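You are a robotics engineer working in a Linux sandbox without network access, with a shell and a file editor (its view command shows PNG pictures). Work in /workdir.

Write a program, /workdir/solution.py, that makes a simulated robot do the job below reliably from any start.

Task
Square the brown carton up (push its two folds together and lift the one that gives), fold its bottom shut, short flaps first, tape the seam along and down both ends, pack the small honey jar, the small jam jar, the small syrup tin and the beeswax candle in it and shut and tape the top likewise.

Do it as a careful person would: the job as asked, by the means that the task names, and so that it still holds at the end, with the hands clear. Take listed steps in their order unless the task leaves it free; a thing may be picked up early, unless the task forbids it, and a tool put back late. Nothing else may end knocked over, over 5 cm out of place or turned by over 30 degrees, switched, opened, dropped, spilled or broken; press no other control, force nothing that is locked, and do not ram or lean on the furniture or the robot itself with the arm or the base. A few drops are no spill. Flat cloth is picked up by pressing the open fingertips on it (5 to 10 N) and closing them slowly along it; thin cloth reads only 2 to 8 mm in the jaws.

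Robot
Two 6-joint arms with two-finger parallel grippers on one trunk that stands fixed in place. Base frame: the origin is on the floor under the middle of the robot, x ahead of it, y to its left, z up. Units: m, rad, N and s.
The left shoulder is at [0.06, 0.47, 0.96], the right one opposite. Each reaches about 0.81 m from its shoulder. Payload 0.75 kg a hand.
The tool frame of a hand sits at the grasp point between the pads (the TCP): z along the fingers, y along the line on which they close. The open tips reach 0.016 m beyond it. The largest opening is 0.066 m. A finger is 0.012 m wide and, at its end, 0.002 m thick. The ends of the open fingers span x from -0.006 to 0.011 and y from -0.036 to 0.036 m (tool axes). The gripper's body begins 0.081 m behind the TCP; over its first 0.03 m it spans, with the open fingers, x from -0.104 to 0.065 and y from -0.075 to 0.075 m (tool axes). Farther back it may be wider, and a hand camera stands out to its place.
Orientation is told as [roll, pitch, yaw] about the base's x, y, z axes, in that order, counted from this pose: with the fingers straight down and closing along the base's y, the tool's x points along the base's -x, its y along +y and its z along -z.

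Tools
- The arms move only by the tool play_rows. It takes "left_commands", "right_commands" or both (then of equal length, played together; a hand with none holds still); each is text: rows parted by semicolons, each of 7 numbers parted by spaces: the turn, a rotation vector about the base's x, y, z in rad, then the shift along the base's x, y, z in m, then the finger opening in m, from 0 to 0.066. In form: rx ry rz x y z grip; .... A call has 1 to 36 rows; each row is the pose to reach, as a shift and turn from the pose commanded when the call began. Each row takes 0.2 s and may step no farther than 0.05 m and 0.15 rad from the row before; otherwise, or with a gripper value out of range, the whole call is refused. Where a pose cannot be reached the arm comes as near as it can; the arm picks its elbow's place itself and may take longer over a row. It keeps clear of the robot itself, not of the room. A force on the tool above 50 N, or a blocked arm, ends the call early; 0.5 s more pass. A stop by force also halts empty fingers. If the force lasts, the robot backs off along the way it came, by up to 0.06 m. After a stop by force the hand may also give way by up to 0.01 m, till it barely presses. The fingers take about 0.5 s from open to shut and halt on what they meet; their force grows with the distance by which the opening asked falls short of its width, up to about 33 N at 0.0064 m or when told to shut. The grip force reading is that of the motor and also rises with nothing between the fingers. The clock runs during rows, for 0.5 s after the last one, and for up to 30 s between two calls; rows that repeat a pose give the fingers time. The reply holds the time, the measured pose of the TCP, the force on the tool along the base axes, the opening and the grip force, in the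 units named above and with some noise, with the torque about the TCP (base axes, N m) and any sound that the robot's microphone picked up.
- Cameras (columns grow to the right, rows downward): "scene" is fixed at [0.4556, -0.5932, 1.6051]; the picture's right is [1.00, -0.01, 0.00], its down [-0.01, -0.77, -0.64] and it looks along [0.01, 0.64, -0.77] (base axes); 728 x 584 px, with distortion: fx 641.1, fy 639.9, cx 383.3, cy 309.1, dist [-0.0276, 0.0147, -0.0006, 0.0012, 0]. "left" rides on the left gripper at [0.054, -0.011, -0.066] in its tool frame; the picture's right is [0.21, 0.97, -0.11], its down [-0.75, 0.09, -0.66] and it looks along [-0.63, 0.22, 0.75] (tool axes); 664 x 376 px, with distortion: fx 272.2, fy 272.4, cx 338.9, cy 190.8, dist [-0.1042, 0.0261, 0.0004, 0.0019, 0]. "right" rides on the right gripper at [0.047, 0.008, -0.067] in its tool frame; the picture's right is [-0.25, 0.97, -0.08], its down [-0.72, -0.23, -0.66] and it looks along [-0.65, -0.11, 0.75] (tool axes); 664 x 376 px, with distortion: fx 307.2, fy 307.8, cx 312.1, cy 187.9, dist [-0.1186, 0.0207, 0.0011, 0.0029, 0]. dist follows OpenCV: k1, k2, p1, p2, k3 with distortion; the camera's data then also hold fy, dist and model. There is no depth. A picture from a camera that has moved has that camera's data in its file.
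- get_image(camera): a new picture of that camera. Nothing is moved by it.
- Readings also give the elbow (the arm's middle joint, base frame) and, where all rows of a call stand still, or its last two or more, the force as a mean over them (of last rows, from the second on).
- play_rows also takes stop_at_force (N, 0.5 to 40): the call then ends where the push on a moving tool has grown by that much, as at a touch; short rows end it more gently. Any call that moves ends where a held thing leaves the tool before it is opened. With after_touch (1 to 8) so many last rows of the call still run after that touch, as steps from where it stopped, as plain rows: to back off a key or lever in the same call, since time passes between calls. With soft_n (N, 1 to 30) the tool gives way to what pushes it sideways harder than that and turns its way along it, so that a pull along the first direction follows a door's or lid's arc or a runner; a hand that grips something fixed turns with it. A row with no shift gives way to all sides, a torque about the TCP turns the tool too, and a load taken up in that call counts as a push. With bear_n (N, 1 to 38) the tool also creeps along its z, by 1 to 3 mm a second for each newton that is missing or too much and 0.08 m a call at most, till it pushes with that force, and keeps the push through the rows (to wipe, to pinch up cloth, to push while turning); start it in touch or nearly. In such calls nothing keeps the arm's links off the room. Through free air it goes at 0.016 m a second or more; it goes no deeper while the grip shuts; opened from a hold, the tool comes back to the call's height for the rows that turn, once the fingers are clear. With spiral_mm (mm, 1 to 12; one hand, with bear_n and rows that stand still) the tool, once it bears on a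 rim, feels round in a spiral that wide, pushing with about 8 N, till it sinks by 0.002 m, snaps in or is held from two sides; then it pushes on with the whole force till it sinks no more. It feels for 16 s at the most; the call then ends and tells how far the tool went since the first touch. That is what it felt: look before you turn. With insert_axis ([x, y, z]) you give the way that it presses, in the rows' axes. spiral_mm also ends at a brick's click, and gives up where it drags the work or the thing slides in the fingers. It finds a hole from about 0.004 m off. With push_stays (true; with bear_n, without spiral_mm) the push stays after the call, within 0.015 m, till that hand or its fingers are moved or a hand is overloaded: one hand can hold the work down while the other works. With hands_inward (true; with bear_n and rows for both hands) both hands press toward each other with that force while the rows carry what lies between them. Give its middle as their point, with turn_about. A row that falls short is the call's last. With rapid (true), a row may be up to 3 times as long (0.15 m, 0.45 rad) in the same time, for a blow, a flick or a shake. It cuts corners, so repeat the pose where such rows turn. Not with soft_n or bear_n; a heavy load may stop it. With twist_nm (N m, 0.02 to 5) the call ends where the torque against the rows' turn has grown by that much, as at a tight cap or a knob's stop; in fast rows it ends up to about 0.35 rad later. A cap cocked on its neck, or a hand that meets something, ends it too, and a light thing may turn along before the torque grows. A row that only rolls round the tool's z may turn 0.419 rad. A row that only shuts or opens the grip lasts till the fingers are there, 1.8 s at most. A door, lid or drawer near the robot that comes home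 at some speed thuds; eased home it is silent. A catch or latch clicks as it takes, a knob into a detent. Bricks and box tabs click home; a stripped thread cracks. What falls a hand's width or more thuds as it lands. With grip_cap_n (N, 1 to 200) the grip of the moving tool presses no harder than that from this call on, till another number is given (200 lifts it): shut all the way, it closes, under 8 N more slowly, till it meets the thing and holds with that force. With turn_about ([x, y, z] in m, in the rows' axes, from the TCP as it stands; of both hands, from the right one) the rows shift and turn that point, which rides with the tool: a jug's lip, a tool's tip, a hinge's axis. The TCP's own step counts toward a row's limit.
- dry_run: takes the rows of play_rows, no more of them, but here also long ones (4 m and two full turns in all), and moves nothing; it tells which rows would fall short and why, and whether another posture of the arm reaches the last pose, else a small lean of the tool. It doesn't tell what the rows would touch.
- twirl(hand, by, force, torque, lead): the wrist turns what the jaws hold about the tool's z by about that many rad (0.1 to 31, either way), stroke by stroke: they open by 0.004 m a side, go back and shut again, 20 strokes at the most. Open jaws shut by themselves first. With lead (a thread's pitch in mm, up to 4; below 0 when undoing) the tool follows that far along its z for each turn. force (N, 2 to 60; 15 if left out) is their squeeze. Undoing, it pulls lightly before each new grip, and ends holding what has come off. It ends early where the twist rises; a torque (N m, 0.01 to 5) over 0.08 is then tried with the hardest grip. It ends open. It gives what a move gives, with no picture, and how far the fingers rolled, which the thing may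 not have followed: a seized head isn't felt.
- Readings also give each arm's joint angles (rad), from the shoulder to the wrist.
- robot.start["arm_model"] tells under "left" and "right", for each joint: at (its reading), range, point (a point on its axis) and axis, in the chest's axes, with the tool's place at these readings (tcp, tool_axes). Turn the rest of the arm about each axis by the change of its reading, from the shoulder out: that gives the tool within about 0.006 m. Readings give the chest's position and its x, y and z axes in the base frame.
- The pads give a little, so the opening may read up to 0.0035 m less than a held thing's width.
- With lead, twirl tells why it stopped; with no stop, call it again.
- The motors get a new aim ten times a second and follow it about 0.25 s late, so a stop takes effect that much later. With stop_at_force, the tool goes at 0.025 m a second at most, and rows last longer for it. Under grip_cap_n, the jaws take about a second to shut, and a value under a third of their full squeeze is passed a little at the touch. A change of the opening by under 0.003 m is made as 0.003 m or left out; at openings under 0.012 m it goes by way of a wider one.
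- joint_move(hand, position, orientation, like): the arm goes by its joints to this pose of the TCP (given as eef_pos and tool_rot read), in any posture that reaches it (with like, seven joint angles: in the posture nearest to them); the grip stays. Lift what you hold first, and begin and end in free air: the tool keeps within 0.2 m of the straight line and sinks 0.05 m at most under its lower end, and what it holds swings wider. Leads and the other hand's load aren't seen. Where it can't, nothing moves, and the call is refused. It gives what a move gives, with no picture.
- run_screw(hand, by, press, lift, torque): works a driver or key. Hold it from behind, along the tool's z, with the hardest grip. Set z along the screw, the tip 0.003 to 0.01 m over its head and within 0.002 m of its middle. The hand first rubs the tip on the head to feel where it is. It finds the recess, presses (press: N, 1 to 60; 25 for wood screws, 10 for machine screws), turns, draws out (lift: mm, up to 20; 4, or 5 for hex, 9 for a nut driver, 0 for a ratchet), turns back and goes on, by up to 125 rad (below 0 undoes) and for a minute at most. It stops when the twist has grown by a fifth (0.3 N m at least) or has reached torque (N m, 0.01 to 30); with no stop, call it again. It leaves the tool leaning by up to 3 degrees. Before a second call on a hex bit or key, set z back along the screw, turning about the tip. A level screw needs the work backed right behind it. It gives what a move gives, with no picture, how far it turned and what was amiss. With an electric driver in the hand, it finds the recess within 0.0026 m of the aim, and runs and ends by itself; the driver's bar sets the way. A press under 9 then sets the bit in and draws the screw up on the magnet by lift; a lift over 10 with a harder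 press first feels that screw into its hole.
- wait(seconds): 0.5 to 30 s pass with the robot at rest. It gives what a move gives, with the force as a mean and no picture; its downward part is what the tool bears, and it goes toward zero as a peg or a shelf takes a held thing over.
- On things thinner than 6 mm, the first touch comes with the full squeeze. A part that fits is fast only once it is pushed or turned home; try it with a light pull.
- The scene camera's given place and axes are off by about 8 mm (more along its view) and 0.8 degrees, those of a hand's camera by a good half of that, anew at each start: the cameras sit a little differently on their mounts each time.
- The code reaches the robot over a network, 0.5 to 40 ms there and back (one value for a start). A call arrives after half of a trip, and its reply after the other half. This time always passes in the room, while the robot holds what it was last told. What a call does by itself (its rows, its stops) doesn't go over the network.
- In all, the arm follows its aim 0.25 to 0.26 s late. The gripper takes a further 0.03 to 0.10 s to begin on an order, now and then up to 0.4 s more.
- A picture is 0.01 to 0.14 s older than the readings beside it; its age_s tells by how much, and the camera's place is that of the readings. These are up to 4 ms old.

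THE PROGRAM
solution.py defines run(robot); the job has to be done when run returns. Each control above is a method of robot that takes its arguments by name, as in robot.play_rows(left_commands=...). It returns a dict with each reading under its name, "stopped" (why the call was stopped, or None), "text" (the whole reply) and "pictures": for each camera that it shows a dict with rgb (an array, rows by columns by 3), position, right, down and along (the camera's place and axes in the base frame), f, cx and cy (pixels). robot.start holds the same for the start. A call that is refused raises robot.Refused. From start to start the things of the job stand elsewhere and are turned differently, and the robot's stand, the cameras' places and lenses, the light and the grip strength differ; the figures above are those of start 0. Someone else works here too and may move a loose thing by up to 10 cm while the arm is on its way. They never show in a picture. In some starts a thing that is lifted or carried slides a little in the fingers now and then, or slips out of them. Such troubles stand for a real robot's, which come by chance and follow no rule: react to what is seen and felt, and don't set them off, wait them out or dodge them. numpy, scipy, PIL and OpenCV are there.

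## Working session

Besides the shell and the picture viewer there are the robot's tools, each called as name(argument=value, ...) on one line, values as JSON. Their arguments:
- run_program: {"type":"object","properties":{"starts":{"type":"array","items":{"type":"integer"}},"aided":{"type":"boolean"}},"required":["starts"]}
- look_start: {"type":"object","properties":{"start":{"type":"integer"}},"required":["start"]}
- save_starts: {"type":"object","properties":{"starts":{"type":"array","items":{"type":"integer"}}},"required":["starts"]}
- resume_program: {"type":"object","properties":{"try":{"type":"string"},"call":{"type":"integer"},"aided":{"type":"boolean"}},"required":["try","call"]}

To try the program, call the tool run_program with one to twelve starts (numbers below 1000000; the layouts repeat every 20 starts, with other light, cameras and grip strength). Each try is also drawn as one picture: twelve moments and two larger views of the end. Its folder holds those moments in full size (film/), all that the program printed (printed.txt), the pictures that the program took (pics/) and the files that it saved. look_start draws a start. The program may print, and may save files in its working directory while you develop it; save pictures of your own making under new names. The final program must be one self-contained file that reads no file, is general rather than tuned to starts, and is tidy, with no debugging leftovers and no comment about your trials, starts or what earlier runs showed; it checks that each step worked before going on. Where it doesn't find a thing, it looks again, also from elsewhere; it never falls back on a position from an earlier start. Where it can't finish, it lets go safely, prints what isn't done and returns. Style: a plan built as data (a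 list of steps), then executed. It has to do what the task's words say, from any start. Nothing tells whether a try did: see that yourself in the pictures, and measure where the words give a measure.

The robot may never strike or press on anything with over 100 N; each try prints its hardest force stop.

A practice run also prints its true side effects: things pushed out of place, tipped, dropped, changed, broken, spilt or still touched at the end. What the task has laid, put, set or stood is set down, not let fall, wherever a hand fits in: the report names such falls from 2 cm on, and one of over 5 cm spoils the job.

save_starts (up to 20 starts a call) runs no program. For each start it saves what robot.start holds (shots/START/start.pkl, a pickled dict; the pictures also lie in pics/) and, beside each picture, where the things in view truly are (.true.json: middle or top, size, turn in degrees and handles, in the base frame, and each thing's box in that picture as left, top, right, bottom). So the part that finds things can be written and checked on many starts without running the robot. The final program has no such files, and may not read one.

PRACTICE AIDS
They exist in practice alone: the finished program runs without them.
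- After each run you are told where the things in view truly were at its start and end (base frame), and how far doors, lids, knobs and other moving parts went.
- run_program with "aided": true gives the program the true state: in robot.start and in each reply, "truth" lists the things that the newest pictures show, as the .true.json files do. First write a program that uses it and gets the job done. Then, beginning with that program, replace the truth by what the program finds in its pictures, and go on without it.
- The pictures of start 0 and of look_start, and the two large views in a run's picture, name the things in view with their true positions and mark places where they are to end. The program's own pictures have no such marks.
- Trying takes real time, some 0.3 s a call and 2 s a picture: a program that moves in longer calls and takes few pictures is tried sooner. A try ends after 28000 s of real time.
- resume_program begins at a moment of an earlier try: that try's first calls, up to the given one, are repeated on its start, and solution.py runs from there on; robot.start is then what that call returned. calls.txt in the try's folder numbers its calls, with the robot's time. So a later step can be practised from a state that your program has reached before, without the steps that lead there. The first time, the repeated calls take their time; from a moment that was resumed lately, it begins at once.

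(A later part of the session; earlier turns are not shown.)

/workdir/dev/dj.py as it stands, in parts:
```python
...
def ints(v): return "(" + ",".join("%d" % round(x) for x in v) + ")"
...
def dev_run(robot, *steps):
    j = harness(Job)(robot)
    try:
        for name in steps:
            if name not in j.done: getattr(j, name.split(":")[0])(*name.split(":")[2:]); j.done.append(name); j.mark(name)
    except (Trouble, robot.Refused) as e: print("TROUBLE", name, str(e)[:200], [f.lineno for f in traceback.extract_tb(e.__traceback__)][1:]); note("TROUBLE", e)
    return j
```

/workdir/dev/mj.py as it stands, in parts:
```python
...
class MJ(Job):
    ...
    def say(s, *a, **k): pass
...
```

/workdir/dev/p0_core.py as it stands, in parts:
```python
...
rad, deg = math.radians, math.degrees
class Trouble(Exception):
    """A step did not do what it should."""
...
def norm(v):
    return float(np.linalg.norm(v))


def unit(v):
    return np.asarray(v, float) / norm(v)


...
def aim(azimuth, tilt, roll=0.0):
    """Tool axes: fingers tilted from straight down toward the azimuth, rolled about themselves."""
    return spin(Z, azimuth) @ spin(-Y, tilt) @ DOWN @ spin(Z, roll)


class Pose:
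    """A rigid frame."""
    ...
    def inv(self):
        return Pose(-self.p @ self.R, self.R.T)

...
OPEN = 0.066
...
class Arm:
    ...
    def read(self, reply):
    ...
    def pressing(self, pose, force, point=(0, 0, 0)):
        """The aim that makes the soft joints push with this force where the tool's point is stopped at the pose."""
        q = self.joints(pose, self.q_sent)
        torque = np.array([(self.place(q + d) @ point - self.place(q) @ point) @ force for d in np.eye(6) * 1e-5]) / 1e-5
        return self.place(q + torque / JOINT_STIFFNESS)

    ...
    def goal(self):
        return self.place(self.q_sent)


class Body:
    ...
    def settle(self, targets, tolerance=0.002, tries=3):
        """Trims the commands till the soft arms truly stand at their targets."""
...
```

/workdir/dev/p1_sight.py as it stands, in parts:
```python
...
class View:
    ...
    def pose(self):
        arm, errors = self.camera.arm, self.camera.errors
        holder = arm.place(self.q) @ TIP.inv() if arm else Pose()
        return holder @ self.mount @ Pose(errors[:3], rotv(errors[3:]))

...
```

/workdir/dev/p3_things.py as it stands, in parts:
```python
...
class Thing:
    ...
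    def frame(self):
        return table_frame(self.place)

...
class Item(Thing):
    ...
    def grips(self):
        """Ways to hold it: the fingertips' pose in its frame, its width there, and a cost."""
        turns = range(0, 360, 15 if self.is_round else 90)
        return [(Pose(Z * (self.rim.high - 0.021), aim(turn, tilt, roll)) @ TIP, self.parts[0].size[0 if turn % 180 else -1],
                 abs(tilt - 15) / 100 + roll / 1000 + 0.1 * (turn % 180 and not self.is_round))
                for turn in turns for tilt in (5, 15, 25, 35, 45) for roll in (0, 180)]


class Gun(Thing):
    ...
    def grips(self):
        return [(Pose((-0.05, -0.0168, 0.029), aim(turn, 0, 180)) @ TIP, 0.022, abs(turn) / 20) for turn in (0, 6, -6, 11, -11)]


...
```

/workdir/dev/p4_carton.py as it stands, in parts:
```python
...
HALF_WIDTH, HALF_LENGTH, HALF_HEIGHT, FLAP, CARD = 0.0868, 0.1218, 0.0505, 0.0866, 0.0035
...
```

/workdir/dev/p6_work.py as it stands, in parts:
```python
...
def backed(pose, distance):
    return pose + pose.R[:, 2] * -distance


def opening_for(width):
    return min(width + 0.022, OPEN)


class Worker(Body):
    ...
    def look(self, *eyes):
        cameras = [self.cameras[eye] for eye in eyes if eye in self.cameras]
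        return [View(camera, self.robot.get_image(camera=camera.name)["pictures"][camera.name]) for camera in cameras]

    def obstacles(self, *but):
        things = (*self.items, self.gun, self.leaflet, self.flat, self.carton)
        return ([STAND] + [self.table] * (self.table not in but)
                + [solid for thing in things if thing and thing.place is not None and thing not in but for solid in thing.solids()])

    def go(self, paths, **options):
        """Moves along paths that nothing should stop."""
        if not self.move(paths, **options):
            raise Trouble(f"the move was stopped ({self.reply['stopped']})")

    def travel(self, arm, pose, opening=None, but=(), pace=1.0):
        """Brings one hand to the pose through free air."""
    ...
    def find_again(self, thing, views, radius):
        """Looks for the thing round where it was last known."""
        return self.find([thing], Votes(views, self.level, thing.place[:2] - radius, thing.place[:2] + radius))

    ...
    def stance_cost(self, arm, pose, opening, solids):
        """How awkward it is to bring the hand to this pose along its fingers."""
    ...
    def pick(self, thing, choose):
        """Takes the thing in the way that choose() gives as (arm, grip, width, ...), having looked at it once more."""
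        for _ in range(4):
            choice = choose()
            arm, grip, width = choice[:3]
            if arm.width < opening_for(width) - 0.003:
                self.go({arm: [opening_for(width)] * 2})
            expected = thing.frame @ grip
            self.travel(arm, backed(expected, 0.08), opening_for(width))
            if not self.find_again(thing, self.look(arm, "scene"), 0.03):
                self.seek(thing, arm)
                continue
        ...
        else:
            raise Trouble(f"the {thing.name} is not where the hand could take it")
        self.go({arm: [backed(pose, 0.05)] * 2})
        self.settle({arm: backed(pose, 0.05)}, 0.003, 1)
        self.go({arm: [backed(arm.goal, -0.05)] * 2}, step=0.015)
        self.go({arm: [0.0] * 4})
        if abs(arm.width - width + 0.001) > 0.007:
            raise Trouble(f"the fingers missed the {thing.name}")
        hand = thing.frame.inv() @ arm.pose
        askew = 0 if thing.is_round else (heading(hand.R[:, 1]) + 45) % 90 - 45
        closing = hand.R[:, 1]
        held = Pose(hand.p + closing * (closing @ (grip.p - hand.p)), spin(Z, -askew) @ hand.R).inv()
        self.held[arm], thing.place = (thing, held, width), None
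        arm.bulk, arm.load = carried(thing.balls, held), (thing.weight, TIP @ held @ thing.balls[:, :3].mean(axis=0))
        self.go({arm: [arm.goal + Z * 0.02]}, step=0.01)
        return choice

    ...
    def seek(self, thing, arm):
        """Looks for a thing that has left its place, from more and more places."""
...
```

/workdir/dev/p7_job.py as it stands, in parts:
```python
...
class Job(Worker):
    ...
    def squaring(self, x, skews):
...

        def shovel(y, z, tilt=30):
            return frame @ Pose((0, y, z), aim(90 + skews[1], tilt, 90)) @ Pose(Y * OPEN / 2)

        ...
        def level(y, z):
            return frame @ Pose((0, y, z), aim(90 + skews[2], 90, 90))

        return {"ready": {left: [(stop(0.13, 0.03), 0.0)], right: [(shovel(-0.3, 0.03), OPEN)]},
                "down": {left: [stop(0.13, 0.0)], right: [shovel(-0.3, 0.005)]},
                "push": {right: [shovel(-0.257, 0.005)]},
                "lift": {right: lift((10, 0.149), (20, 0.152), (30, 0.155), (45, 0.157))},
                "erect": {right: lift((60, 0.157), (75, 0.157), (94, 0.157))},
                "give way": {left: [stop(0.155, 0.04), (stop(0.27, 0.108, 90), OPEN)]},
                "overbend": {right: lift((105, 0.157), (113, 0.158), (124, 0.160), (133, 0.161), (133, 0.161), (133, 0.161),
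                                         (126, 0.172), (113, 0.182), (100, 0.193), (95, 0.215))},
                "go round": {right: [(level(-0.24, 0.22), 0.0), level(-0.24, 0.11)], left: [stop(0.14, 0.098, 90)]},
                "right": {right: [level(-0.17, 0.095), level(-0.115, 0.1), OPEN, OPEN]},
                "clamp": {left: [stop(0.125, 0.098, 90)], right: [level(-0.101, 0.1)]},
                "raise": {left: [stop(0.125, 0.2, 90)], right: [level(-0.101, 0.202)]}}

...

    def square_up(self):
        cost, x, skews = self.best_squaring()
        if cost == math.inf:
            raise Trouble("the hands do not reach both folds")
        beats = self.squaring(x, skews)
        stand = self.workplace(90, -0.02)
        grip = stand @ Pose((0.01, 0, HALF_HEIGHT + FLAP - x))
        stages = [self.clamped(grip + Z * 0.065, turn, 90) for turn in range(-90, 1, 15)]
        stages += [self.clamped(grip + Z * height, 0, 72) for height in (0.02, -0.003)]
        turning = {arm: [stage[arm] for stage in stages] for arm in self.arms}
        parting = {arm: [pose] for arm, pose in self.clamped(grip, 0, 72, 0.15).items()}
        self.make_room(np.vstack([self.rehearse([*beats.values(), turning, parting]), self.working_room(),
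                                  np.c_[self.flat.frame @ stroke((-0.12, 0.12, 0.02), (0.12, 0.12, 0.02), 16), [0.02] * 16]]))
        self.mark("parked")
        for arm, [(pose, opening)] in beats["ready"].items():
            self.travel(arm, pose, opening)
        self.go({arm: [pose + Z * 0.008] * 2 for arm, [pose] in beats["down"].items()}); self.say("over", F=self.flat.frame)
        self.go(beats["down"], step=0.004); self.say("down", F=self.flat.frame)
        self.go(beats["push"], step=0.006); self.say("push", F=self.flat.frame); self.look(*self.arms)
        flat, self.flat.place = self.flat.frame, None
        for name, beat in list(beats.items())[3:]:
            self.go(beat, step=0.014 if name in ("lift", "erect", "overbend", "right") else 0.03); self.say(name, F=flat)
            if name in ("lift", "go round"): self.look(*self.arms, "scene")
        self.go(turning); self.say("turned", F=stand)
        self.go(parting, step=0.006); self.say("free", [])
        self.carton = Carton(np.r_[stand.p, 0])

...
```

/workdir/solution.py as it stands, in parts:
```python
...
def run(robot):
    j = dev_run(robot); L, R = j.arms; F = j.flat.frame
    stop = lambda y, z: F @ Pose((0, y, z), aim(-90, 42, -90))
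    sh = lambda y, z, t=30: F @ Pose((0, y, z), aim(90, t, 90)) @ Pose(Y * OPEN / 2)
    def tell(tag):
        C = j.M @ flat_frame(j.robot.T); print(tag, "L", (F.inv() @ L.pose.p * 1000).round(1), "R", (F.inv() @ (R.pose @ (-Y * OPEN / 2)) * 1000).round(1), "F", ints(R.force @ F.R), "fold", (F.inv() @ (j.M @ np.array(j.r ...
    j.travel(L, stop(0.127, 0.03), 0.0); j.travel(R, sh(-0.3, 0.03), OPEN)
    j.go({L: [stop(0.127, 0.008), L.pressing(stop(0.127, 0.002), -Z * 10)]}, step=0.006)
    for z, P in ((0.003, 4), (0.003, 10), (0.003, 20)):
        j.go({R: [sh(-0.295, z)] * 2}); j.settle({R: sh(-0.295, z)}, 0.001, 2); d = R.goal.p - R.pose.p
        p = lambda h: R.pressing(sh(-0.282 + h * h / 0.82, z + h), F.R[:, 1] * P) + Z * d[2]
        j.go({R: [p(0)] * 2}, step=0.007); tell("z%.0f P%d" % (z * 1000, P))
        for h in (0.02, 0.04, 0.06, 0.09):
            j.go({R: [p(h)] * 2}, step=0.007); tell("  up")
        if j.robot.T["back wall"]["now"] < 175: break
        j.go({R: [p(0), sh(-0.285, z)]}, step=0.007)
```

resume_program(try="054_start7", call=82, aided=true)

```text
start 7: the program ran to its end; ended at 161 s after 28 calls; force stops 0; side effects: gift carton is still touched; gift carton right is still touched; gift carton back is still touched; picture: runs/057_start7/film.png
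truly, at the start (base frame, m): brown carton middle [0.435, 0.008, 0.743], turned -102.0 degrees; small honey jar middle [0.351, 0.247, 0.775], turned -174.0 degrees; brown carton inside top [0.392, 0.017, 0.829], turned -102.0 degrees; small jam jar middle [0.483, 0.26, 0.772], turned 170.0 degrees; small syrup tin middle [0.303, -0.389, 0.776], turned 125.0 degrees; beeswax candle middle [0.565, -0.293, 0.77], turned 32.0 degrees; brown carton left bottom flap middle [0.354, 0.061, 0.75], turned to 0.0 degrees (shut 90.0, open 0.0); brown carton front bottom flap middle [0.343, 0.027, 0.743], turned to 0.0 degrees (shut 90.0, open 0.0); brown carton left wall middle [0.442, 0.042, 0.75], turned to 2.0 degrees (shut 90.0, open 0.0); brown carton back bottom flap middle [0.308, -0.139, 0.752], turned to 0.0 degrees (shut 90.0, open 0.0); brown carton right bottom flap middle [0.305, -0.174, 0.746], turned to -0.0 degrees (shut 90.0, open 0.0); brown carton back wall middle [0.4, -0.158, 0.752], turned to 178.0 degrees (shut 90.0, open 0.0); brown carton left top flap middle [0.53, 0.024, 0.75], turned to 0.0 degrees (shut 90.0, open 0.0); brown carton right wall middle [0.393, -0.193, 0.746], turned to 2.0 degrees (shut 90.0, open 0.0); brown carton front top flap middle [0.527, -0.011, 0.743], turned to 0.0 degrees (shut 90.0, open 0.0); brown carton back top flap middle [0.492, -0.178, 0.752], turned to 0.0 degrees (shut 90.0, open 0.0)
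truly, at the end (base frame, m): brown carton middle [0.438, 0.019, 0.751], turned -102.0 degrees; small honey jar middle [0.351, 0.247, 0.775], turned -174.0 degrees; brown carton inside top [0.396, 0.035, 0.838], turned -102.0 degrees; small jam jar middle [0.414, 0.365, 0.772], turned 170.0 degrees; small syrup tin middle [0.284, -0.522, 0.776], turned 128.0 degrees; beeswax candle middle [0.565, -0.293, 0.77], turned 32.0 degrees; brown carton left wall middle [0.448, 0.065, 0.788], turned to 25.7 degrees (shut 90.0, open 0.0); brown carton right wall middle [0.397, -0.171, 0.802], turned to 25.7 degrees (shut 90.0, open 0.0); brown carton back wall middle [0.407, -0.125, 0.839], turned to 154.3 degrees (shut 90.0, open 0.0); brown carton right top flap middle [0.485, -0.19, 0.802], turned to -0.0 degrees (shut 90.0, open 0.0); brown carton left top flap middle [0.536, 0.046, 0.788], turned to 0.0 degrees (shut 90.0, open 0.0); brown carton left bottom flap middle [0.36, 0.084, 0.788], turned to 0.0 degrees (shut 90.0, open 0.0); brown carton right bottom flap middle [0.309, -0.151, 0.802], turned to -0.0 degrees (shut 90.0, open 0.0); brown carton back top flap middle [0.498, -0.145, 0.839], turned to 0.0 degrees (shut 90.0, open 0.0); brown carton back bottom flap middle [0.315, -0.105, 0.839], turned to 0.0 degrees (shut 90.0, open 0.0); brown carton front bottom flap middle [0.346, 0.039, 0.751], turned to 0.0 degrees (shut 90.0, open 0.0)
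truly, parts that move: brown carton left bottom flap turns from 90 (shut) to 0 (open) degrees: 0 at the start, 0 to 0 on the way, 0 at the end; brown carton front bottom flap turns from 90 (shut) to 0 (open) degrees: 0 at the start, 0 to 0 on the way, 0 at the end; brown carton left wall turns from 90 (shut) to 0 (open) degrees: 2 at the start, 2 to 25.7 on the way, 25.7 at the end; brown carton back bottom flap turns from 90 (shut) to 0 (open) degrees: 0 at the start, 0 to 0 on the way, 0 at the end; brown carton right bottom flap turns from 90 (shut) to 0 (open) degrees: -0 at the start, -0 to -0 on the way, -0 at the end; brown carton back wall turns from 90 (shut) to 0 (open) degrees: 178 at the start, 154.3 to 178 on the way, 154.3 at the end; brown carton left top flap turns from 90 (shut) to 0 (open) degrees: 0 at the start, 0 to 0 on the way, 0 at the end; brown carton right wall turns from 90 (shut) to 0 (open) degrees: 2 at the start, 2 to 25.7 on the way, 25.7 at the end
resumed 054_start7 parked 0.0003
z3 P4 L [ -1.8 128.6   1.7] R [   0.6 -280.6    4.5] F (-4,-8,6) fold [   1. -283.    8.] 178.0
  up L [ -1.8 128.6   1.7] R [  -0.4 -280.3   23.1] F (0,-3,-6) fold [  -1. -282.   27.] 178.0
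  up L [ -1.8 128.6   1.7] R [  -0.2 -278.9   43.2] F (-1,-4,-6) fold [  -1. -280.   47.] 178.0
  up L [ -1.8 128.6   1.7] R [   0.7 -276.4   63.8] F (-1,-4,-5) fold [   0. -277.   68.] 178.0
  up L [ -1.8 128.6   1.7] R [   0.7 -269.8   96.2] F (5,-3,-4) fold [   0. -271.  100.] 178.0
z3 P10 L [ -1.4 129.7   1.5] R [   2.2 -279.6    6. ] F (-6,-18,14) fold [   0. -282.    8.] 178.0
  up L [ -1.4 129.9   1.5] R [   0.6 -279.2   21.4] F (1,-10,-6) fold [  -2. -281.   24.] 178.0
  up L [ -1.4 129.8   1.5] R [   1.  -278.    42.9] F (-1,-10,-5) fold [  -1. -279.   45.] 178.0
  up L [ -1.4 129.9   1.5] R [   1.7 -275.4   64.1] F (-1,-10,-5) fold [  -1. -276.   66.] 178.0
  up L [ -1.4 129.9   1.5] R [   3.  -269.4   95.7] F (1,-12,-5) fold [   1. -269.   98.] 178.0
z3 P20 L [ -0.4 132.4   1.6] R [   3.2 -276.5   11.2] F (-6,-25,5) fold [   2. -278.   12.] 177.0
  up L [ -0.4 132.6   1.6] R [   1.9 -274.6   28. ] F (0,-16,-4) fold [   0. -277.   28.] 171.2
  up L [ -0.4 132.6   1.6] R [   1.9 -269.8   51.3] F (1,-13,-3) fold [   0. -271.   52.] 163.2
  up L [ -0.3 132.5   1.6] R [   1.4 -261.4   75.1] F (4,-6,-2) fold [  -1. -263.   74.] 155.1
  up L [ -0.3 132.5   1.6] R [  -0.2 -254.8  104.7] F (0,-5,-6) fold [  -2. -256.  104.] 154.3
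```

```bash
cd /workdir/dev && cat > x1.py <<'E'
def run(robot):
    j = dev_run(robot); L, R = j.arms; F = j.flat.frame; ey = F.R[:, 1]
    stop = lambda y, z: F @ Pose((0, y, z), aim(-90, 42, -90))
    sh = lambda y, z, t=45: F @ Pose((0, y, z), aim(90, t, 90)) @ Pose(Y * OPEN / 2)
    fold = lambda: F.inv() @ (j.M @ np.array(j.robot.T["back wall"]["pivot"]))
    def tell(tag): print(tag, "Lz %.1f" % (F.inv() @ L.pose.p * 1000)[2], "Rz %.1f" % (F.inv() @ (R.pose @ (-Y * OPEN / 2)) * 1000)[2], "fold %.0f" % (fold()[2] * 1000), "F", ints(R.force @ F.R), j.robot.T["back wall"]["now"])
    j.travel(L, stop(0.127, 0.03), 0.0); j.travel(R, sh(-0.3, 0.03), OPEN)
    for zl, zr in ((0.0015, 0.007), (0.005, 0.009), (0.0015, 0.011), (0.0015, 0.009), (0.003, 0.009)):
        y = fold()[1] + 0.29
        j.go({L: [stop(y + 0.125, zl + 0.004)] * 2, R: [sh(y - 0.294, zr)] * 2}); j.settle({R: sh(y - 0.294, zr), L: stop(y + 0.125, zl)}, 0.0006, 4); dr, dl = R.goal.p - R.pose.p, L.goal.p - L.pose.p
        def push(P, h): j.go({R: [R.pressing(sh(y - 0.286, zr + h), ey * P) + Z * dr[2]] * 3, L: [L.pressing(stop(y + 0.124, zl), -ey * P) + Z * dl[2]] * 3}, step=0.005)
        push(1, 0); push(4, 0); tell("zl%.1f zr%.1f" % (zl * 1000, zr * 1000))
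        for P in (6, 9, 12, 16, 20, 25, 30):
            push(P, 0.008)
            if j.robot.T["back wall"]["now"] < 177.7: break
        tell("   P%d" % P); push(3, 0); j.go({R: [sh(y - 0.297, zr)] * 2, L: [stop(y + 0.13, 0.01)] * 2})
E
./mkx x1.py
```

```text
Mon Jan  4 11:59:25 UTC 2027
```

resume_program(try="055_start1", call=83, aided=true)

```text
start 1: the program ran to its end; ended at 187 s after 60 calls; force stops 0; side effects: gift carton is still touched; picture: runs/058_start1/film.png
truly, at the start (base frame, m): brown carton middle [0.487, 0.015, 0.733], turned -91.0 degrees; small honey jar middle [0.301, -0.303, 0.765], turned -161.0 degrees; brown carton inside top [0.443, 0.015, 0.819], turned -91.0 degrees; small jam jar middle [0.469, 0.223, 0.762], turned 89.0 degrees; small syrup tin middle [0.363, 0.241, 0.766], turned 18.0 degrees; beeswax candle middle [0.487, -0.315, 0.76], turned 67.0 degrees; brown carton left bottom flap middle [0.398, 0.051, 0.74], turned to 0.0 degrees (shut 90.0, open 0.0); brown carton front bottom flap middle [0.394, 0.016, 0.733], turned to 0.0 degrees (shut 90.0, open 0.0); brown carton left wall middle [0.488, 0.05, 0.74], turned to 2.0 degrees (shut 90.0, open 0.0); brown carton back bottom flap middle [0.391, -0.154, 0.742], turned to 0.0 degrees (shut 90.0, open 0.0); brown carton back wall middle [0.485, -0.155, 0.742], turned to 178.0 degrees (shut 90.0, open 0.0); brown carton left top flap middle [0.578, 0.049, 0.74], turned to 0.0 degrees (shut 90.0, open 0.0); brown carton front top flap middle [0.581, 0.014, 0.733], turned to 0.0 degrees (shut 90.0, open 0.0)
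truly, at the end (base frame, m): brown carton middle [0.467, 0.079, 0.734], turned -99.0 degrees; small honey jar middle [0.301, -0.303, 0.765], turned -161.0 degrees; small jam jar middle [0.395, 0.358, 0.762], turned 89.0 degrees; small syrup tin middle [0.363, 0.241, 0.766], turned 18.0 degrees; beeswax candle middle [0.539, -0.363, 0.76], turned 67.0 degrees; brown carton right top flap middle [0.523, -0.138, 0.735], turned to -0.0 degrees (shut 90.0, open 0.0); brown carton left wall middle [0.473, 0.113, 0.741], turned to 2.0 degrees (shut 90.0, open 0.0); brown carton right wall middle [0.434, -0.124, 0.735], turned to 2.0 degrees (shut 90.0, open 0.0); brown carton back top flap middle [0.532, -0.104, 0.742], turned to -0.0 degrees (shut 90.0, open 0.0); brown carton left top flap middle [0.562, 0.099, 0.741], turned to 0.0 degrees (shut 90.0, open 0.0); brown carton left bottom flap middle [0.384, 0.128, 0.741], turned to 0.0 degrees (shut 90.0, open 0.0); brown carton back wall middle [0.44, -0.089, 0.742], turned to 178.0 degrees (shut 90.0, open 0.0); brown carton front top flap middle [0.56, 0.063, 0.734], turned to 0.3 degrees (shut 90.0, open 0.0); brown carton front bottom flap middle [0.375, 0.094, 0.734], turned to 0.2 degrees (shut 90.0, open 0.0); brown carton back bottom flap middle [0.347, -0.074, 0.742], turned to 0.0 degrees (shut 90.0, open 0.0); red tape gun middle [0.51, -0.492, 0.76], turned -28.0 degrees
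truly, parts that move: brown carton left bottom flap turns from 90 (shut) to 0 (open) degrees: 0 at the start, 0 to 0 on the way, 0 at the end; brown carton front bottom flap turns from 90 (shut) to 0 (open) degrees: 0 at the start, 0 to 0.2 on the way, 0.2 at the end; brown carton left wall turns from 90 (shut) to 0 (open) degrees: 2 at the start, 2 to 5.3 on the way, 2 at the end; brown carton back bottom flap turns from 90 (shut) to 0 (open) degrees: 0 at the start, 0 to 0 on the way, 0 at the end; brown carton back wall turns from 90 (shut) to 0 (open) degrees: 178 at the start, 174.7 to 178 on the way, 178 at the end; brown carton left top flap turns from 90 (shut) to 0 (open) degrees: 0 at the start, 0 to 0 on the way, 0 at the end; brown carton front top flap turns from 90 (shut) to 0 (open) degrees: 0 at the start, 0 to 0.3 on the way, 0.3 at the end; brown carton right top flap turns from 90 (shut) to 0 (open) degrees: -0 at the start, -0.7 to 0.2 on the way, -0 at the end
resumed 055_start1 parked 0.0002
zl1.5 zr7.0 Lz 1.4 Rz 8.9 fold 9 F (4,-4,-6) 178.0
   P16 Lz 6.0 Rz 16.6 fold 17 F (-1,-17,-6) 174.7
zl5.0 zr9.0 Lz 4.7 Rz 10.0 fold 7 F (-8,-7,2) 178.0
   P12 Lz 7.2 Rz 14.2 fold 11 F (-2,-15,-5) 177.0
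zl1.5 zr11.0 Lz 1.9 Rz 11.0 fold 9 F (0,-8,0) 178.0
   P9 Lz 2.7 Rz 15.9 fold 13 F (4,-11,-6) 176.7
zl1.5 zr9.0 Lz 2.1 Rz 11.7 fold 10 F (-9,-10,3) 178.0
   P9 Lz 2.5 Rz 16.1 fold 14 F (5,-11,-6) 176.5
zl3.0 zr9.0 Lz 3.5 Rz 10.1 fold 8 F (-4,-8,-4) 178.0
   P9 Lz 5.0 Rz 16.2 fold 13 F (-1,-13,-7) 176.5
```

```bash
cd /workdir/dev
python3 - <<'E'
s=open("p6_work.py").read()
a=s.index("        for _ in range(4):\n            choice = choose()"); b=s.index("        hand = thing.frame.inv() @ arm.pose")
s=s[:a]+'''        for _ in range(6):
            choice = choose()
            arm, grip, width = choice[:3]
            opening, expected = opening_for(width), thing.frame @ grip
            self.travel(arm, backed(expected, 0.08), opening)
            if not self.find_again(thing, self.look(arm, "scene"), 0.03):
                self.seek(thing, arm)
                continue
            grip = min((grip for grip, _, _ in thing.grips()), key=lambda grip: norm((thing.frame @ grip).R - expected.R))
            pose = thing.frame @ grip
            if self.stance_cost(arm, pose, opening, self.obstacles(thing, self.table)) == math.inf:
                continue
            self.go({arm: [backed(pose, 0.05)] * 2})
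            self.settle({arm: backed(pose, 0.05)}, 0.003, 1)
            self.go({arm: [backed(arm.goal, -0.05)] * 2 + [0.0] * 4}, step=0.015)
            if abs(arm.width - width + 0.001) < 0.007:
                break
            self.go({arm: [opening] * 3 + [backed(pose, 0.08)]}, step=0.015)
        else:
            raise Trouble(f"the fingers do not get hold of the {thing.name}")
'''+s[b:]
open("p6_work.py","w").write(s)

s=open("p7_job.py").read()
a=s.index("        def shovel("); b=s.index('                "give way"')
s=s[:a]+'''        def pry(y, z, tilt=45):
            return frame @ Pose((0, y, z), aim(90 + skews[1], tilt, 90)) @ Pose(Y * OPEN / 2)

        def lift(*stages):
            return [pry(-0.12 - radius * math.cos(rad(angle)), CARD + radius * math.sin(rad(angle)), np.interp(angle, (45, 90), (45, 58)))
                    for angle, radius in stages]

        def level(y, z):
            return frame @ Pose((0, y, z), aim(90 + skews[2], 90, 90))

        return {"ready": {left: [(stop(0.127, 0.03), 0.0)], right: [(pry(-0.296, 0.03), OPEN)]},
                "down": {left: [stop(0.127, 0.003)], right: [pry(-0.296, 0.0085)]},
                "touch": {left: [stop(0.122, 0.003)], right: [pry(-0.289, 0.0085)]},
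                "crack": {left: [stop(0.122, 0.003)], right: lift((8, 0.169), (16, 0.169), (24, 0.169))},
                "lift": {left: [stop(0.123, 0.002)], right: lift((40, 0.169), (55, 0.169))},
                "erect": {left: [stop(0.125, 0.001)], right: lift((70, 0.16), (82, 0.159), (96, 0.158))},
'''+s[b:]
s=s.replace('''lift((105, 0.157), (113, 0.158), (124, 0.160), (133, 0.161), (133, 0.161), (133, 0.161),
                                         (126, 0.172), (113, 0.182), (100, 0.193), (95, 0.215))''','''lift((108, 0.158), (116, 0.16), (127, 0.164), (135, 0.166), (135, 0.166), (135, 0.166),
                                         (129, 0.177), (116, 0.185), (103, 0.194), (98, 0.215))''')
a=s.index("        for arm, [(pose, opening)] in beats"); b=s.index("        self.go(turning)")
s=s[:a]+'''        if not self.crack_open(beats, 22, (0, 0)):
            raise Trouble("neither fold gives")
        flat, self.flat.place = self.flat.frame, None
        for name, beat in list(beats.items())[5:]:
            self.go(beat, step=0.014 if name in ("erect", "overbend", "right") else 0.03); self.say(name, F=flat)
            if name in ("go round",): self.look(*self.arms, "scene")
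'''+s[b:]
s=s.replace('''    def square_up(self):''','''    def crack_open(self, beats, force, rises):
        """Pushes the folds together at the level of their creases and lifts the right one; tells whether the walls gave."""
        left, right = self.arms
        for arm, [(pose, opening)] in beats["ready"].items():
            self.travel(arm, pose, opening)
        starts = {arm: beats["down"][arm][0] + Z * rise for arm, rise in zip(self.arms, rises)}
        self.go({arm: [pose + Z * 0.002] * 2 for arm, pose in starts.items()}, step=0.012)
        self.settle(starts, 0.0008, 4)
        trims = {arm: Z * (rise + (arm.goal.p - arm.pose.p)[2]) for arm, rise in zip(self.arms, rises)}; self.say("down", F=self.flat.frame)
        for name, push in (("touch", 1), ("touch", 4), ("touch", force), ("crack", force), ("lift", 7)):
            inward = unit(beats[name][right][-1] @ (Y * -OPEN / 2) - beats[name][left][-1].p)
            self.go({arm: [arm.pressing(pose, inward * arm.side * push) + trims[arm] for pose in path + path[-1:]]
                     for arm, path in beats[name].items()}, step=0.007); self.say(name, F=self.flat.frame)
        _, across_folds, height = (left.pose.p - right.pose @ (Y * -OPEN / 2)) @ self.flat.frame.R
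        self.look(*self.arms, "scene"); note("radius", math.hypot(across_folds - 0.24, height))
        return abs(math.hypot(across_folds - 0.24, height) - 0.171) < 0.009

    def square_up(self):''')
open("p7_job.py","w").write(s)
E
cat > mj_extra.py <<'E'
def note(*a): pass
def _c(s, *a): Job.crack_open(s, *a); return True
MJ.crack_open = _c
E
./mkd survey square_up fold_short_flaps inspect; python3 mj.py "square_up" 1 2 4
```

```text
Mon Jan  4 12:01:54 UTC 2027
1 ok 72s/4s jam(47,22)(38,35) can(49,-32)(55,-37)
2 ok 88s/5s hon(53,17)(64,26) syr(36,23)(34,26) can(29,-34)(25,-33)
4 ok 88s/6s hon(52,-23)(59,-28) syr(47,38)(37,39) can(35,-26)(34,-31)
```

run_program(starts=[1,2,4], aided=true)

```text
start 1: the program ran to its end; ended at 194 s after 126 calls; force stops 0; side effects: none; picture: runs/059_start1/film.png
truly, at the start (base frame, m): brown carton middle [0.487, 0.015, 0.733], turned -91.0 degrees; small honey jar middle [0.301, -0.303, 0.765], turned -161.0 degrees; brown carton inside top [0.443, 0.015, 0.819], turned -91.0 degrees; small jam jar middle [0.469, 0.223, 0.762], turned 89.0 degrees; small syrup tin middle [0.363, 0.241, 0.766], turned 18.0 degrees; beeswax candle middle [0.487, -0.315, 0.76], turned 67.0 degrees; brown carton left bottom flap middle [0.398, 0.051, 0.74], turned to 0.0 degrees (shut 90.0, open 0.0); brown carton front bottom flap middle [0.394, 0.016, 0.733], turned to 0.0 degrees (shut 90.0, open 0.0); brown carton left wall middle [0.488, 0.05, 0.74], turned to 2.0 degrees (shut 90.0, open 0.0); brown carton back bottom flap middle [0.391, -0.154, 0.742], turned to 0.0 degrees (shut 90.0, open 0.0); brown carton back wall middle [0.485, -0.155, 0.742], turned to 178.0 degrees (shut 90.0, open 0.0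); brown carton left top flap middle [0.578, 0.049, 0.74], turned to 0.0 degrees (shut 90.0, open 0.0); brown carton front top flap middle [0.581, 0.014, 0.733], turned to 0.0 degrees (shut 90.0, open 0.0)
truly, at the end (base frame, m): brown carton middle [0.309, -0.165, 0.867], turned -26.0 degrees; brown carton inside top [0.347, -0.086, 0.912], turned -26.0 degrees; small jam jar middle [0.394, 0.357, 0.762], turned 89.0 degrees; small syrup tin middle [0.363, 0.241, 0.766], turned 18.0 degrees; beeswax candle middle [0.555, -0.362, 0.76], turned 66.0 degrees; brown carton front bottom flap middle [0.309, -0.165, 0.961], turned to -0.0 degrees (shut 90.0, open 0.0); brown carton left bottom flap middle [0.266, -0.054, 0.957], turned to 1.2 degrees (shut 90.0, open 0.0); brown carton back bottom flap middle [0.44, -0.05, 0.961], turned to -1.0 degrees (shut 90.0, open 0.0); brown carton right bottom flap middle [0.484, -0.161, 0.957], turned to 0.0 degrees (shut 90.0, open 0.0); brown carton left wall middle [0.265, -0.054, 0.867], turned to 66.4 degrees (shut 90.0, open 0.0); brown carton back wall middle [0.44, -0.051, 0.867], turned to 113.6 degrees (shut 90.0, open 0.0); brown carton right wall middle [0.484, -0.161, 0.867], turned to 66.4 degrees (shut 90.0, open 0.0); brown carton front top flap middle [0.31, -0.163, 0.774], turned to 2.6 degrees (shut 90.0, open 0.0); brown carton left top flap middle [0.266, -0.054, 0.777], turned to 0.2 degrees (shut 90.0, open 0.0); brown carton back top flap middle [0.44, -0.051, 0.774], turned to 0.0 degrees (shut 90.0, open 0.0); brown carton right top flap middle [0.484, -0.161, 0.777], turned to 0.2 degrees (shut 90.0, open 0.0)
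truly, parts that move: brown carton left bottom flap turns from 90 (shut) to 0 (open) degrees: 0 at the start, 0 to 2.1 on the way, 1.2 at the end; brown carton front bottom flap turns from 90 (shut) to 0 (open) degrees: 0 at the start, -1.4 to 0 on the way, -0 at the end; brown carton left wall turns from 90 (shut) to 0 (open) degrees: 2 at the start, 2 to 96.7 on the way, 66.4 at the end; brown carton back bottom flap turns from 90 (shut) to 0 (open) degrees: 0 at the start, -1.4 to 0 on the way, -1 at the end; brown carton back wall turns from 90 (shut) to 0 (open) degrees: 178 at the start, 83.3 to 178 on the way, 113.6 at the end; brown carton left top flap turns from 90 (shut) to 0 (open) degrees: 0 at the start, -1.4 to 0.2 on the way, 0.2 at the end; brown carton front top flap turns from 90 (shut) to 0 (open) degrees: 0 at the start, -3.7 to 2.6 on the way, 2.6 at the end; brown carton right bottom flap turns from 90 (shut) to 0 (open) degrees: -0 at the start, -0 to 1.7 on the way, 0 at the end

start 2: the program ran to its end; ended at 218 s after 138 calls; force stops 0; side effects: none; picture: runs/059_start2/film.png
truly, at the start (base frame, m): small honey jar middle [0.534, 0.169, 0.765], turned -66.0 degrees; brown carton inside top [0.365, 0.038, 0.819], turned -103.0 degrees; small jam jar middle [0.449, -0.395, 0.762], turned 15.0 degrees; small syrup tin middle [0.36, 0.229, 0.766], turned 24.0 degrees; beeswax candle middle [0.287, -0.338, 0.759], turned -17.0 degrees; brown carton back wall middle [0.37, -0.137, 0.742], turned to 178.0 degrees (shut 90.0, open 0.0); brown carton back bottom flap middle [0.279, -0.116, 0.742], turned to 0.0 degrees (shut 90.0, open 0.0); brown carton right wall middle [0.362, -0.172, 0.735], turned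 to 2.0 degrees (shut 90.0, open 0.0); brown carton right bottom flap middle [0.274, -0.151, 0.735], turned to -0.0 degrees (shut 90.0, open 0.0); brown carton left bottom flap middle [0.329, 0.083, 0.739], turned to 0.0 degrees (shut 90.0, open 0.0); brown carton back top flap middle [0.461, -0.159, 0.742], turned to 0.0 degrees (shut 90.0, open 0.0); brown carton right top flap middle [0.449, -0.192, 0.735], turned to -0.0 degrees (shut 90.0, open 0.0); brown carton left wall middle [0.417, 0.062, 0.739], turned to 2.0 degrees (shut 90.0, open 0.0); brown carton front bottom flap middle [0.317, 0.05, 0.732], turned to 0.0 degrees (shut 90.0, open 0.0); brown carton left top flap middle [0.504, 0.042, 0.739], turned to 0.0 degrees (shut 90.0, open 0.0); brown carton front top flap middle [0.5, 0.007, 0.732], turned to 0.0 degrees (shut 90.0, open 0.0)
truly, at the end (base frame, m): brown carton middle [0.296, -0.109, 0.867], turned 6.0 degrees; small honey jar middle [0.616, 0.172, 0.765], turned -61.0 degrees; brown carton inside top [0.287, -0.023, 0.912], turned 6.0 degrees; small jam jar middle [0.449, -0.395, 0.762], turned 15.0 degrees; beeswax candle middle [0.247, -0.329, 0.759], turned -17.0 degrees; brown carton back bottom flap middle [0.355, 0.055, 0.961], turned to -1.2 degrees (shut 90.0, open 0.0); brown carton front bottom flap middle [0.296, -0.109, 0.961], turned to 0.8 degrees (shut 90.0, open 0.0); brown carton left bottom flap middle [0.206, -0.041, 0.957], turned to 1.4 degrees (shut 90.0, open 0.0); brown carton right bottom flap middle [0.447, -0.015, 0.957], turned to -0.0 degrees (shut 90.0, open 0.0); brown carton back wall middle [0.356, 0.054, 0.867], turned to 117.0 degrees (shut 90.0, open 0.0); brown carton left wall middle [0.205, -0.04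, 0.867], turned to 63.0 degrees (shut 90.0, open 0.0); brown carton right wall middle [0.447, -0.015, 0.867], turned to 63.0 degrees (shut 90.0, open 0.0); brown carton back top flap middle [0.356, 0.054, 0.773], turned to -0.8 degrees (shut 90.0, open 0.0); brown carton front top flap middle [0.296, -0.109, 0.773], turned to 0.4 degrees (shut 90.0, open 0.0); brown carton left top flap middle [0.205, -0.04, 0.777], turned to 0.0 degrees (shut 90.0, open 0.0); brown carton right top flap middle [0.447, -0.015, 0.777], turned to 0.1 degrees (shut 90.0, open 0.0)
truly, parts that move: brown carton back wall turns from 90 (shut) to 0 (open) degrees: 178 at the start, 73.8 to 178 on the way, 117 at the end; brown carton back bottom flap turns from 90 (shut) to 0 (open) degrees: 0 at the start, -1.2 to 0 on the way, -1.2 at the end; brown carton right wall turns from 90 (shut) to 0 (open) degrees: 2 at the start, 2 to 106.2 on the way, 63 at the end; brown carton right bottom flap turns from 90 (shut) to 0 (open) degrees: -0 at the start, -0 to 1.8 on the way, -0 at the end; brown carton left bottom flap turns from 90 (shut) to 0 (open) degrees: 0 at the start, 0 to 2.2 on the way, 1.4 at the end; brown carton back top flap turns from 90 (shut) to 0 (open) degrees: 0 at the start, -6.2 to 0 on the way, -0.8 at the end; brown carton right top flap turns from 90 (shut) to 0 (open) degrees: -0 at the start, -0.1 to 0.1 on the way, 0.1 at the end; brown carton left wall turns from 90 (shut) to 0 (open) degrees: 2 at the start, 2 to 106.2 on the way, 63 at the end

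start 4: the program ran to its end; ended at 155 s after 108 calls; force stops 0; side effects: none; picture: runs/059_start4/film.png
truly, at the start (base frame, m): brown carton middle [0.47, 0.139, 0.745], turned -92.0 degrees; small honey jar middle [0.519, -0.234, 0.778], turned -9.0 degrees; brown carton inside top [0.426, 0.141, 0.832], turned -92.0 degrees; small jam jar middle [0.287, 0.295, 0.775], turned -81.0 degrees; small syrup tin middle [0.471, 0.38, 0.779], turned 126.0 degrees; beeswax candle middle [0.35, -0.257, 0.773], turned 48.0 degrees; brown carton back bottom flap middle [0.37, -0.027, 0.755], turned to 0.0 degrees (shut 90.0, open 0.0); brown carton back wall middle [0.464, -0.031, 0.755], turned to 178.0 degrees (shut 90.0, open 0.0); brown carton left bottom flap middle [0.382, 0.178, 0.752], turned to 0.0 degrees (shut 90.0, open 0.0); brown carton left wall middle [0.472, 0.174, 0.752], turned to 2.0 degrees (shut 90.0, open 0.0); brown carton front bottom flap middle [0.376, 0.143, 0.745], turned to 0.0 degrees (shut 90.0, open 0.0); brown carton back top flap middle [0.557, -0.034, 0.755], turned to 0.0 degrees (shut 90.0, open 0.0); brown carton left top flap middle [0.561, 0.171, 0.752], turned to 0.0 degrees (shut 90.0, open 0.0); brown carton front top flap middle [0.564, 0.135, 0.745], turned to 0.0 degrees (shut 90.0, open 0.0); red tape gun middle [0.482, -0.413, 0.773], turned 15.0 degrees
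truly, at the end (base frame, m): brown carton middle [0.468, 0.167, 0.745], turned -95.0 degrees; small honey jar middle [0.587, -0.293, 0.778], turned -9.0 degrees; brown carton inside top [0.424, 0.171, 0.832], turned -95.0 degrees; small jam jar middle [0.287, 0.295, 0.775], turned -81.0 degrees; small syrup tin middle [0.365, 0.4, 0.779], turned 129.0 degrees; beeswax candle middle [0.344, -0.334, 0.773], turned 48.0 degrees; brown carton left wall middle [0.471, 0.202, 0.752], turned to 2.0 degrees (shut 90.0, open 0.0); brown carton left bottom flap middle [0.381, 0.21, 0.752], turned to 0.0 degrees (shut 90.0, open 0.0); brown carton left top flap middle [0.561, 0.195, 0.752], turned to 0.0 degrees (shut 90.0, open 0.0); brown carton front bottom flap middle [0.375, 0.175, 0.745], turned to -0.0 degrees (shut 90.0, open 0.0); brown carton front top flap middle [0.562, 0.16, 0.745], turned to -0.0 degrees (shut 90.0, open 0.0); brown carton back wall middle [0.455, -0.002, 0.755], turned to 178.0 degrees (shut 90.0, open 0.0); brown carton back top flap middle [0.548, -0.009, 0.755], turned to 0.1 degrees (shut 90.0, open 0.0); brown carton back bottom flap middle [0.361, 0.005, 0.755], turned to 0.1 degrees (shut 90.0, open 0.0); carton leaflet middle [0.773, 0.009, 0.876], turned -86.0 degrees; red tape gun middle [0.482, -0.413, 0.773], turned 15.0 degrees
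truly, parts that move: brown carton back bottom flap turns from 90 (shut) to 0 (open) degrees: 0 at the start, 0 to 0.1 on the way, 0.1 at the end; brown carton back wall turns from 90 (shut) to 0 (open) degrees: 178 at the start, 178 to 178 on the way, 178 at the end; brown carton left bottom flap turns from 90 (shut) to 0 (open) degrees: 0 at the start, 0 to 0 on the way, 0 at the end; brown carton left wall turns from 90 (shut) to 0 (open) degrees: 2 at the start, 2 to 2 on the way, 2 at the end; brown carton front bottom flap turns from 90 (shut) to 0 (open) degrees: 0 at the start, 0 to 0 on the way, -0 at the end; brown carton back top flap turns from 90 (shut) to 0 (open) degrees: 0 at the start, 0 to 0.1 on the way, 0.1 at the end; brown carton left top flap turns from 90 (shut) to 0 (open) degrees: 0 at the start, 0 to 0 on the way, 0 at the end; brown carton front top flap turns from 90 (shut) to 0 (open) degrees: 0 at the start, 0 to 0 on the way, -0 at the end
TROUBLE square_up neither fold gives [1323]
```

```bash
cd /workdir && dev/nt 59 parked
```

```text
== 059_start1
MARK parked call 81 t=115.5
down L(0,127,4) e(0,0,-1) F(-9,4,5) R(-2,-273,30) e(-2,0,-4) F(9,2,-7) lw=2
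touch L(-1,121,4) e(0,1,-1) F(-8,5,5) R(0,-266,34) e(0,-1,-3) F(-1,-2,-5) lw=2
touch L(0,121,4) e(1,5,-3) F(-8,8,2) R(1,-265,34) e(2,-5,-4) F(1,-5,-6) lw=2
touch L(6,121,11) e(16,32,-11) F(-5,27,-2) R(2,-266,37) e(10,-30,-12) F(-2,-25,-7) lw=4
crack L(8,119,14) e(16,32,-14) F(-2,22,-5) R(5,-248,111) e(15,-26,3) F(-3,-20,4) lw=31
lift L(1,122,6) e(2,11,-6) F(1,4,2) R(-1,-192,171) e(4,-5,1) F(0,-3,-3) lw=57
radius 0.1696768358969233
erect L(1,126,2) e(1,1,1) F(-1,1,6) R(8,-91,204) e(8,-5,15) F(-8,-12,11) lw=95
give way L(1,271,107) e(1,1,-1) F(-9,0,5) R(7,-86,204) e(7,0,15) F(-4,-6,8) lw=97
overbend L(1,272,108) e(1,2,0) F(-8,-1,4) R(-1,-72,241) e(-1,1,-4) F(10,7,-2) lw=70
go round L(0,139,97) e(0,-1,-1) F(-7,4,7) R(1,-241,110) e(1,-1,0) F(-8,0,5) lw=68
right L(1,140,97) e(1,0,-1) F(-7,5,7) R(4,-119,97) e(4,-4,-3) F(-8,-6,5) lw=71
clamp L(7,136,98) e(7,11,0) F(-9,14,8) R(9,-112,97) e(9,-11,-3) F(-8,-15,7) lw=86
raise L(5,135,189) e(5,10,-11) F(9,6,-9) R(9,-111,198) e(9,-10,-4) F(10,-5,-6) lw=84
turned L(11,112,135) e(1,-1,1) F(-7,4,3) R(10,-113,135) e(0,0,0) F(-6,-4,4) lw=63
free lw=63
MARK square_up call 108 t=161.4
guess (-21,11,0) yaw-27 sh0/-26 fl(0,0,0,0)/(0,0,0,0) dz-2
s60 L(1,76,77) e(1,1,0) F(-1,11,-1) R(-1,-77,75) e(-1,-2,-2) F(-1,-2,5) lb=2 lw=35 rb=2
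s90 L(0,67,48) e(0,1,-1) F(-2,10,2) R(0,-70,50) e(0,-3,0) F(3,-1,8) lw=30 rb=2
s120 L(2,64,48) e(2,-8,26) F(3,-5,26) R(4,-66,49) e(4,6,27) F(8,0,27) ft=-4 lb=2 lw=28 rb=2
turn L(6,63,47) e(6,-10,26) F(5,9,13) R(0,-73,37) e(0,-1,15) F(3,0,1) kt=-5 ft=-4 lw=28
s150 L(1,90,20) e(1,-2,19) F(1,-1,3) R(-3,-93,-2) e(-3,-1,-3) F(-1,1,3) ft=-4 lw=42
rel ft=2 lw=36
MARK fold_short_flaps call 121 t=188.6
guess (46,-11,0) yaw-26 sh0/-23 fl(0,85,0,85)/(-1,1,0,0) dz-2
MARK inspect call 126 t=193.5
== 059_start2
MARK parked call 95 t=137.0
down L(0,127,3) e(0,0,-3) F(-11,0,4) R(1,-272,32) e(0,0,0) F(-5,-2,5) lw=2
touch L(-1,123,2) e(-1,2,-5) F(9,1,-5) R(0,-266,31) e(0,-1,-2) F(-4,-6,6) lw=2
touch L(-1,123,2) e(-1,7,-7) F(1,6,0) R(0,-265,31) e(0,-3,-4) F(-3,-9,1) lw=2
touch L(9,123,10) e(13,36,-12) F(-2,28,-4) R(3,-264,34) e(2,-18,-13) F(-3,-29,-4) lw=2
crack L(16,129,13) e(17,44,-14) F(-2,29,-8) R(3,-253,94) e(6,-18,-13) F(0,-31,-5) lw=2
lift L(6,124,6) e(5,13,-7) F(1,7,2) R(1,-195,168) e(3,-3,0) F(1,-5,-2) lw=56
radius 0.16980222700887515
erect L(3,128,2) e(3,3,1) F(5,1,9) R(2,-85,199) e(2,1,10) F(-5,-8,8) lw=106
give way L(-1,271,106) e(-1,1,-2) F(-10,-3,5) R(1,-83,198) e(1,3,9) F(-4,-8,7) lw=106
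overbend L(0,271,106) e(0,1,-2) F(-11,-3,4) R(-1,-73,242) e(-1,0,-2) F(6,9,-3) lw=71
go round L(-2,141,93) e(-2,1,-5) F(-8,1,4) R(-1,-242,112) e(-1,-2,2) F(-3,-2,6) lw=69
right L(0,142,94) e(0,2,-4) F(-8,2,7) R(1,-116,96) e(1,-1,-4) F(-4,-6,5) lw=72
clamp L(6,140,94) e(6,15,-4) F(-7,16,5) R(6,-107,96) e(6,-6,-4) F(-5,-22,8) lw=85
raise L(7,142,192) e(7,17,-8) F(11,14,-7) R(6,-106,197) e(6,-5,-5) F(5,-6,-6) lw=83
turned L(8,116,135) e(-2,3,1) F(-7,4,3) R(10,-112,135) e(0,1,1) F(-8,-4,4) lw=64
free lw=64
MARK square_up call 120 t=185.9
guess (39,-22,0) yaw-31 sh0/-25 fl(0,0,0,0)/(0,1,0,0) dz-1
s60 L(-1,73,78) e(-1,-3,1) F(0,11,-2) R(-1,-77,77) e(-1,-1,0) F(5,-1,4) lb=2 lw=36 rb=2
s90 L(-1,66,50) e(-1,-1,0) F(1,8,2) R(2,-72,50) e(2,-5,0) F(4,-3,4) lb=2 lw=31 rb=2
s120 L(-2,63,49) e(-2,-10,27) F(0,8,21) R(1,-72,21) e(1,1,0) F(3,-1,5) lw=30
turn L(-3,64,48) e(-3,-9,27) F(2,14,15) R(-1,-73,20) e(-1,0,-2) F(-15,3,-1) kt=-6 lb=2 lw=23
s150 L(0,77,48) e(0,-15,47) F(1,-9,19) R(-1,-93,-1) e(-1,-1,-2) F(2,-1,6) kt=-6 lb=2 lw=37
rel lw=37
MARK fold_short_flaps call 133 t=213.2
guess (-51,-83,0) yaw-58 sh0/-26 fl(0,85,0,85)/(-1,1,1,0) dz-1
MARK inspect call 138 t=218.2
== 059_start4
MARK parked call 93 t=133.3
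down L(-1,128,1) e(-1,1,-3) F(6,1,-2) R(5,-274,32) e(0,-1,-2) F(-7,-5,6) lw=2
touch L(0,121,4) e(0,1,-3) F(1,1,-6) R(4,-267,32) e(0,-3,-3) F(-6,-6,4) lw=2
touch L(1,121,4) e(2,5,-4) F(0,5,-6) R(4,-267,33) e(1,-6,-4) F(-7,-10,2) lw=2
touch L(-5,90,17) e(1,-1,-1) F(4,-1,-6) R(-10,-240,45) e(-2,-1,-4) F(-3,-2,-6) lw=2
crack L(-4,90,20) e(-1,0,-3) F(-1,0,-6) R(-13,-228,102) e(-2,0,-3) F(0,0,-5) lw=2
lift L(-2,114,8) e(-2,1,-4) F(1,1,2) R(-4,-190,163) e(-2,0,-4) F(-1,-2,-4) lw=2
radius 0.15552932870550312
TROUBLE neither fold gives
```

```bash
cd /workdir/dev && python3 - <<'E'
s=open("p7_job.py").read()
s=s.replace('''        def pry(y, z, tilt=45):
            return frame @ Pose((0, y, z), aim(90 + skews[1], tilt, 90))''','''        def pry(y, z):
            return frame @ Pose((0, y, z), aim(90 + skews[1], 32, 90))''')
s=s.replace(''', np.interp(angle, (45, 90), (45, 58)))
                    for angle, radius in stages]''',''') for angle, radius in stages]''')
s=s.replace("0.0085","0.0102").replace("stop(0.127, 0.003)","stop(0.127, 0.002)").replace("stop(0.122, 0.003)","stop(0.122, 0.002)")
s=s.replace("arm.pressing(pose, inward * arm.side * push)","arm.pressing(pose, (inward * arm.side - Z * 0.18) * push)")
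s=s.replace("(108, 0.158), (116, 0.16), (127, 0.164), (135, 0.166), (135, 0.166), (135, 0.166)","(106, 0.157), (116, 0.157), (125, 0.159), (131, 0.161), (131, 0.161), (131, 0.161)")
s=s.replace("(129, 0.177), (116, 0.185), (103, 0.194), (98, 0.215)","(122, 0.17), (109, 0.176), (96, 0.18), (88, 0.21)")
open("p7_job.py","w").write(s)
E
./mkd survey square_up fold_short_flaps inspect; python3 mj.py "square_up" 0 2 4 9 10 12 13 15 | cut -c1-150
```

```text
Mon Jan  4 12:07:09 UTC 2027
0 ok 88s/6s hon(40,28)(59,30) jam(42,-26)(44,-33) can(57,-24)(56,-33)
2 ok 89s/6s hon(53,17)(64,26) syr(36,23)(34,26) can(29,-34)(25,-33)
4 square_up the hands do not reach both folds ['square_up:83']
9 ok 90s/6s hon(39,23)(34,27) jam(47,24)(43,36) syr(37,-34)(32,-46)
10 ok 72s/5s syr(55,26)(65,29) can(38,-32)(31,-34)
12 ok 57s/2s syr(47,-34)(41,-40)
13 ok 75s/5s hon(37,-34)(47,-39) can(45,25)(46,33)
15 ok 73s/5s hon(36,-37)(34,-52) can(51,20)(65,30)
```

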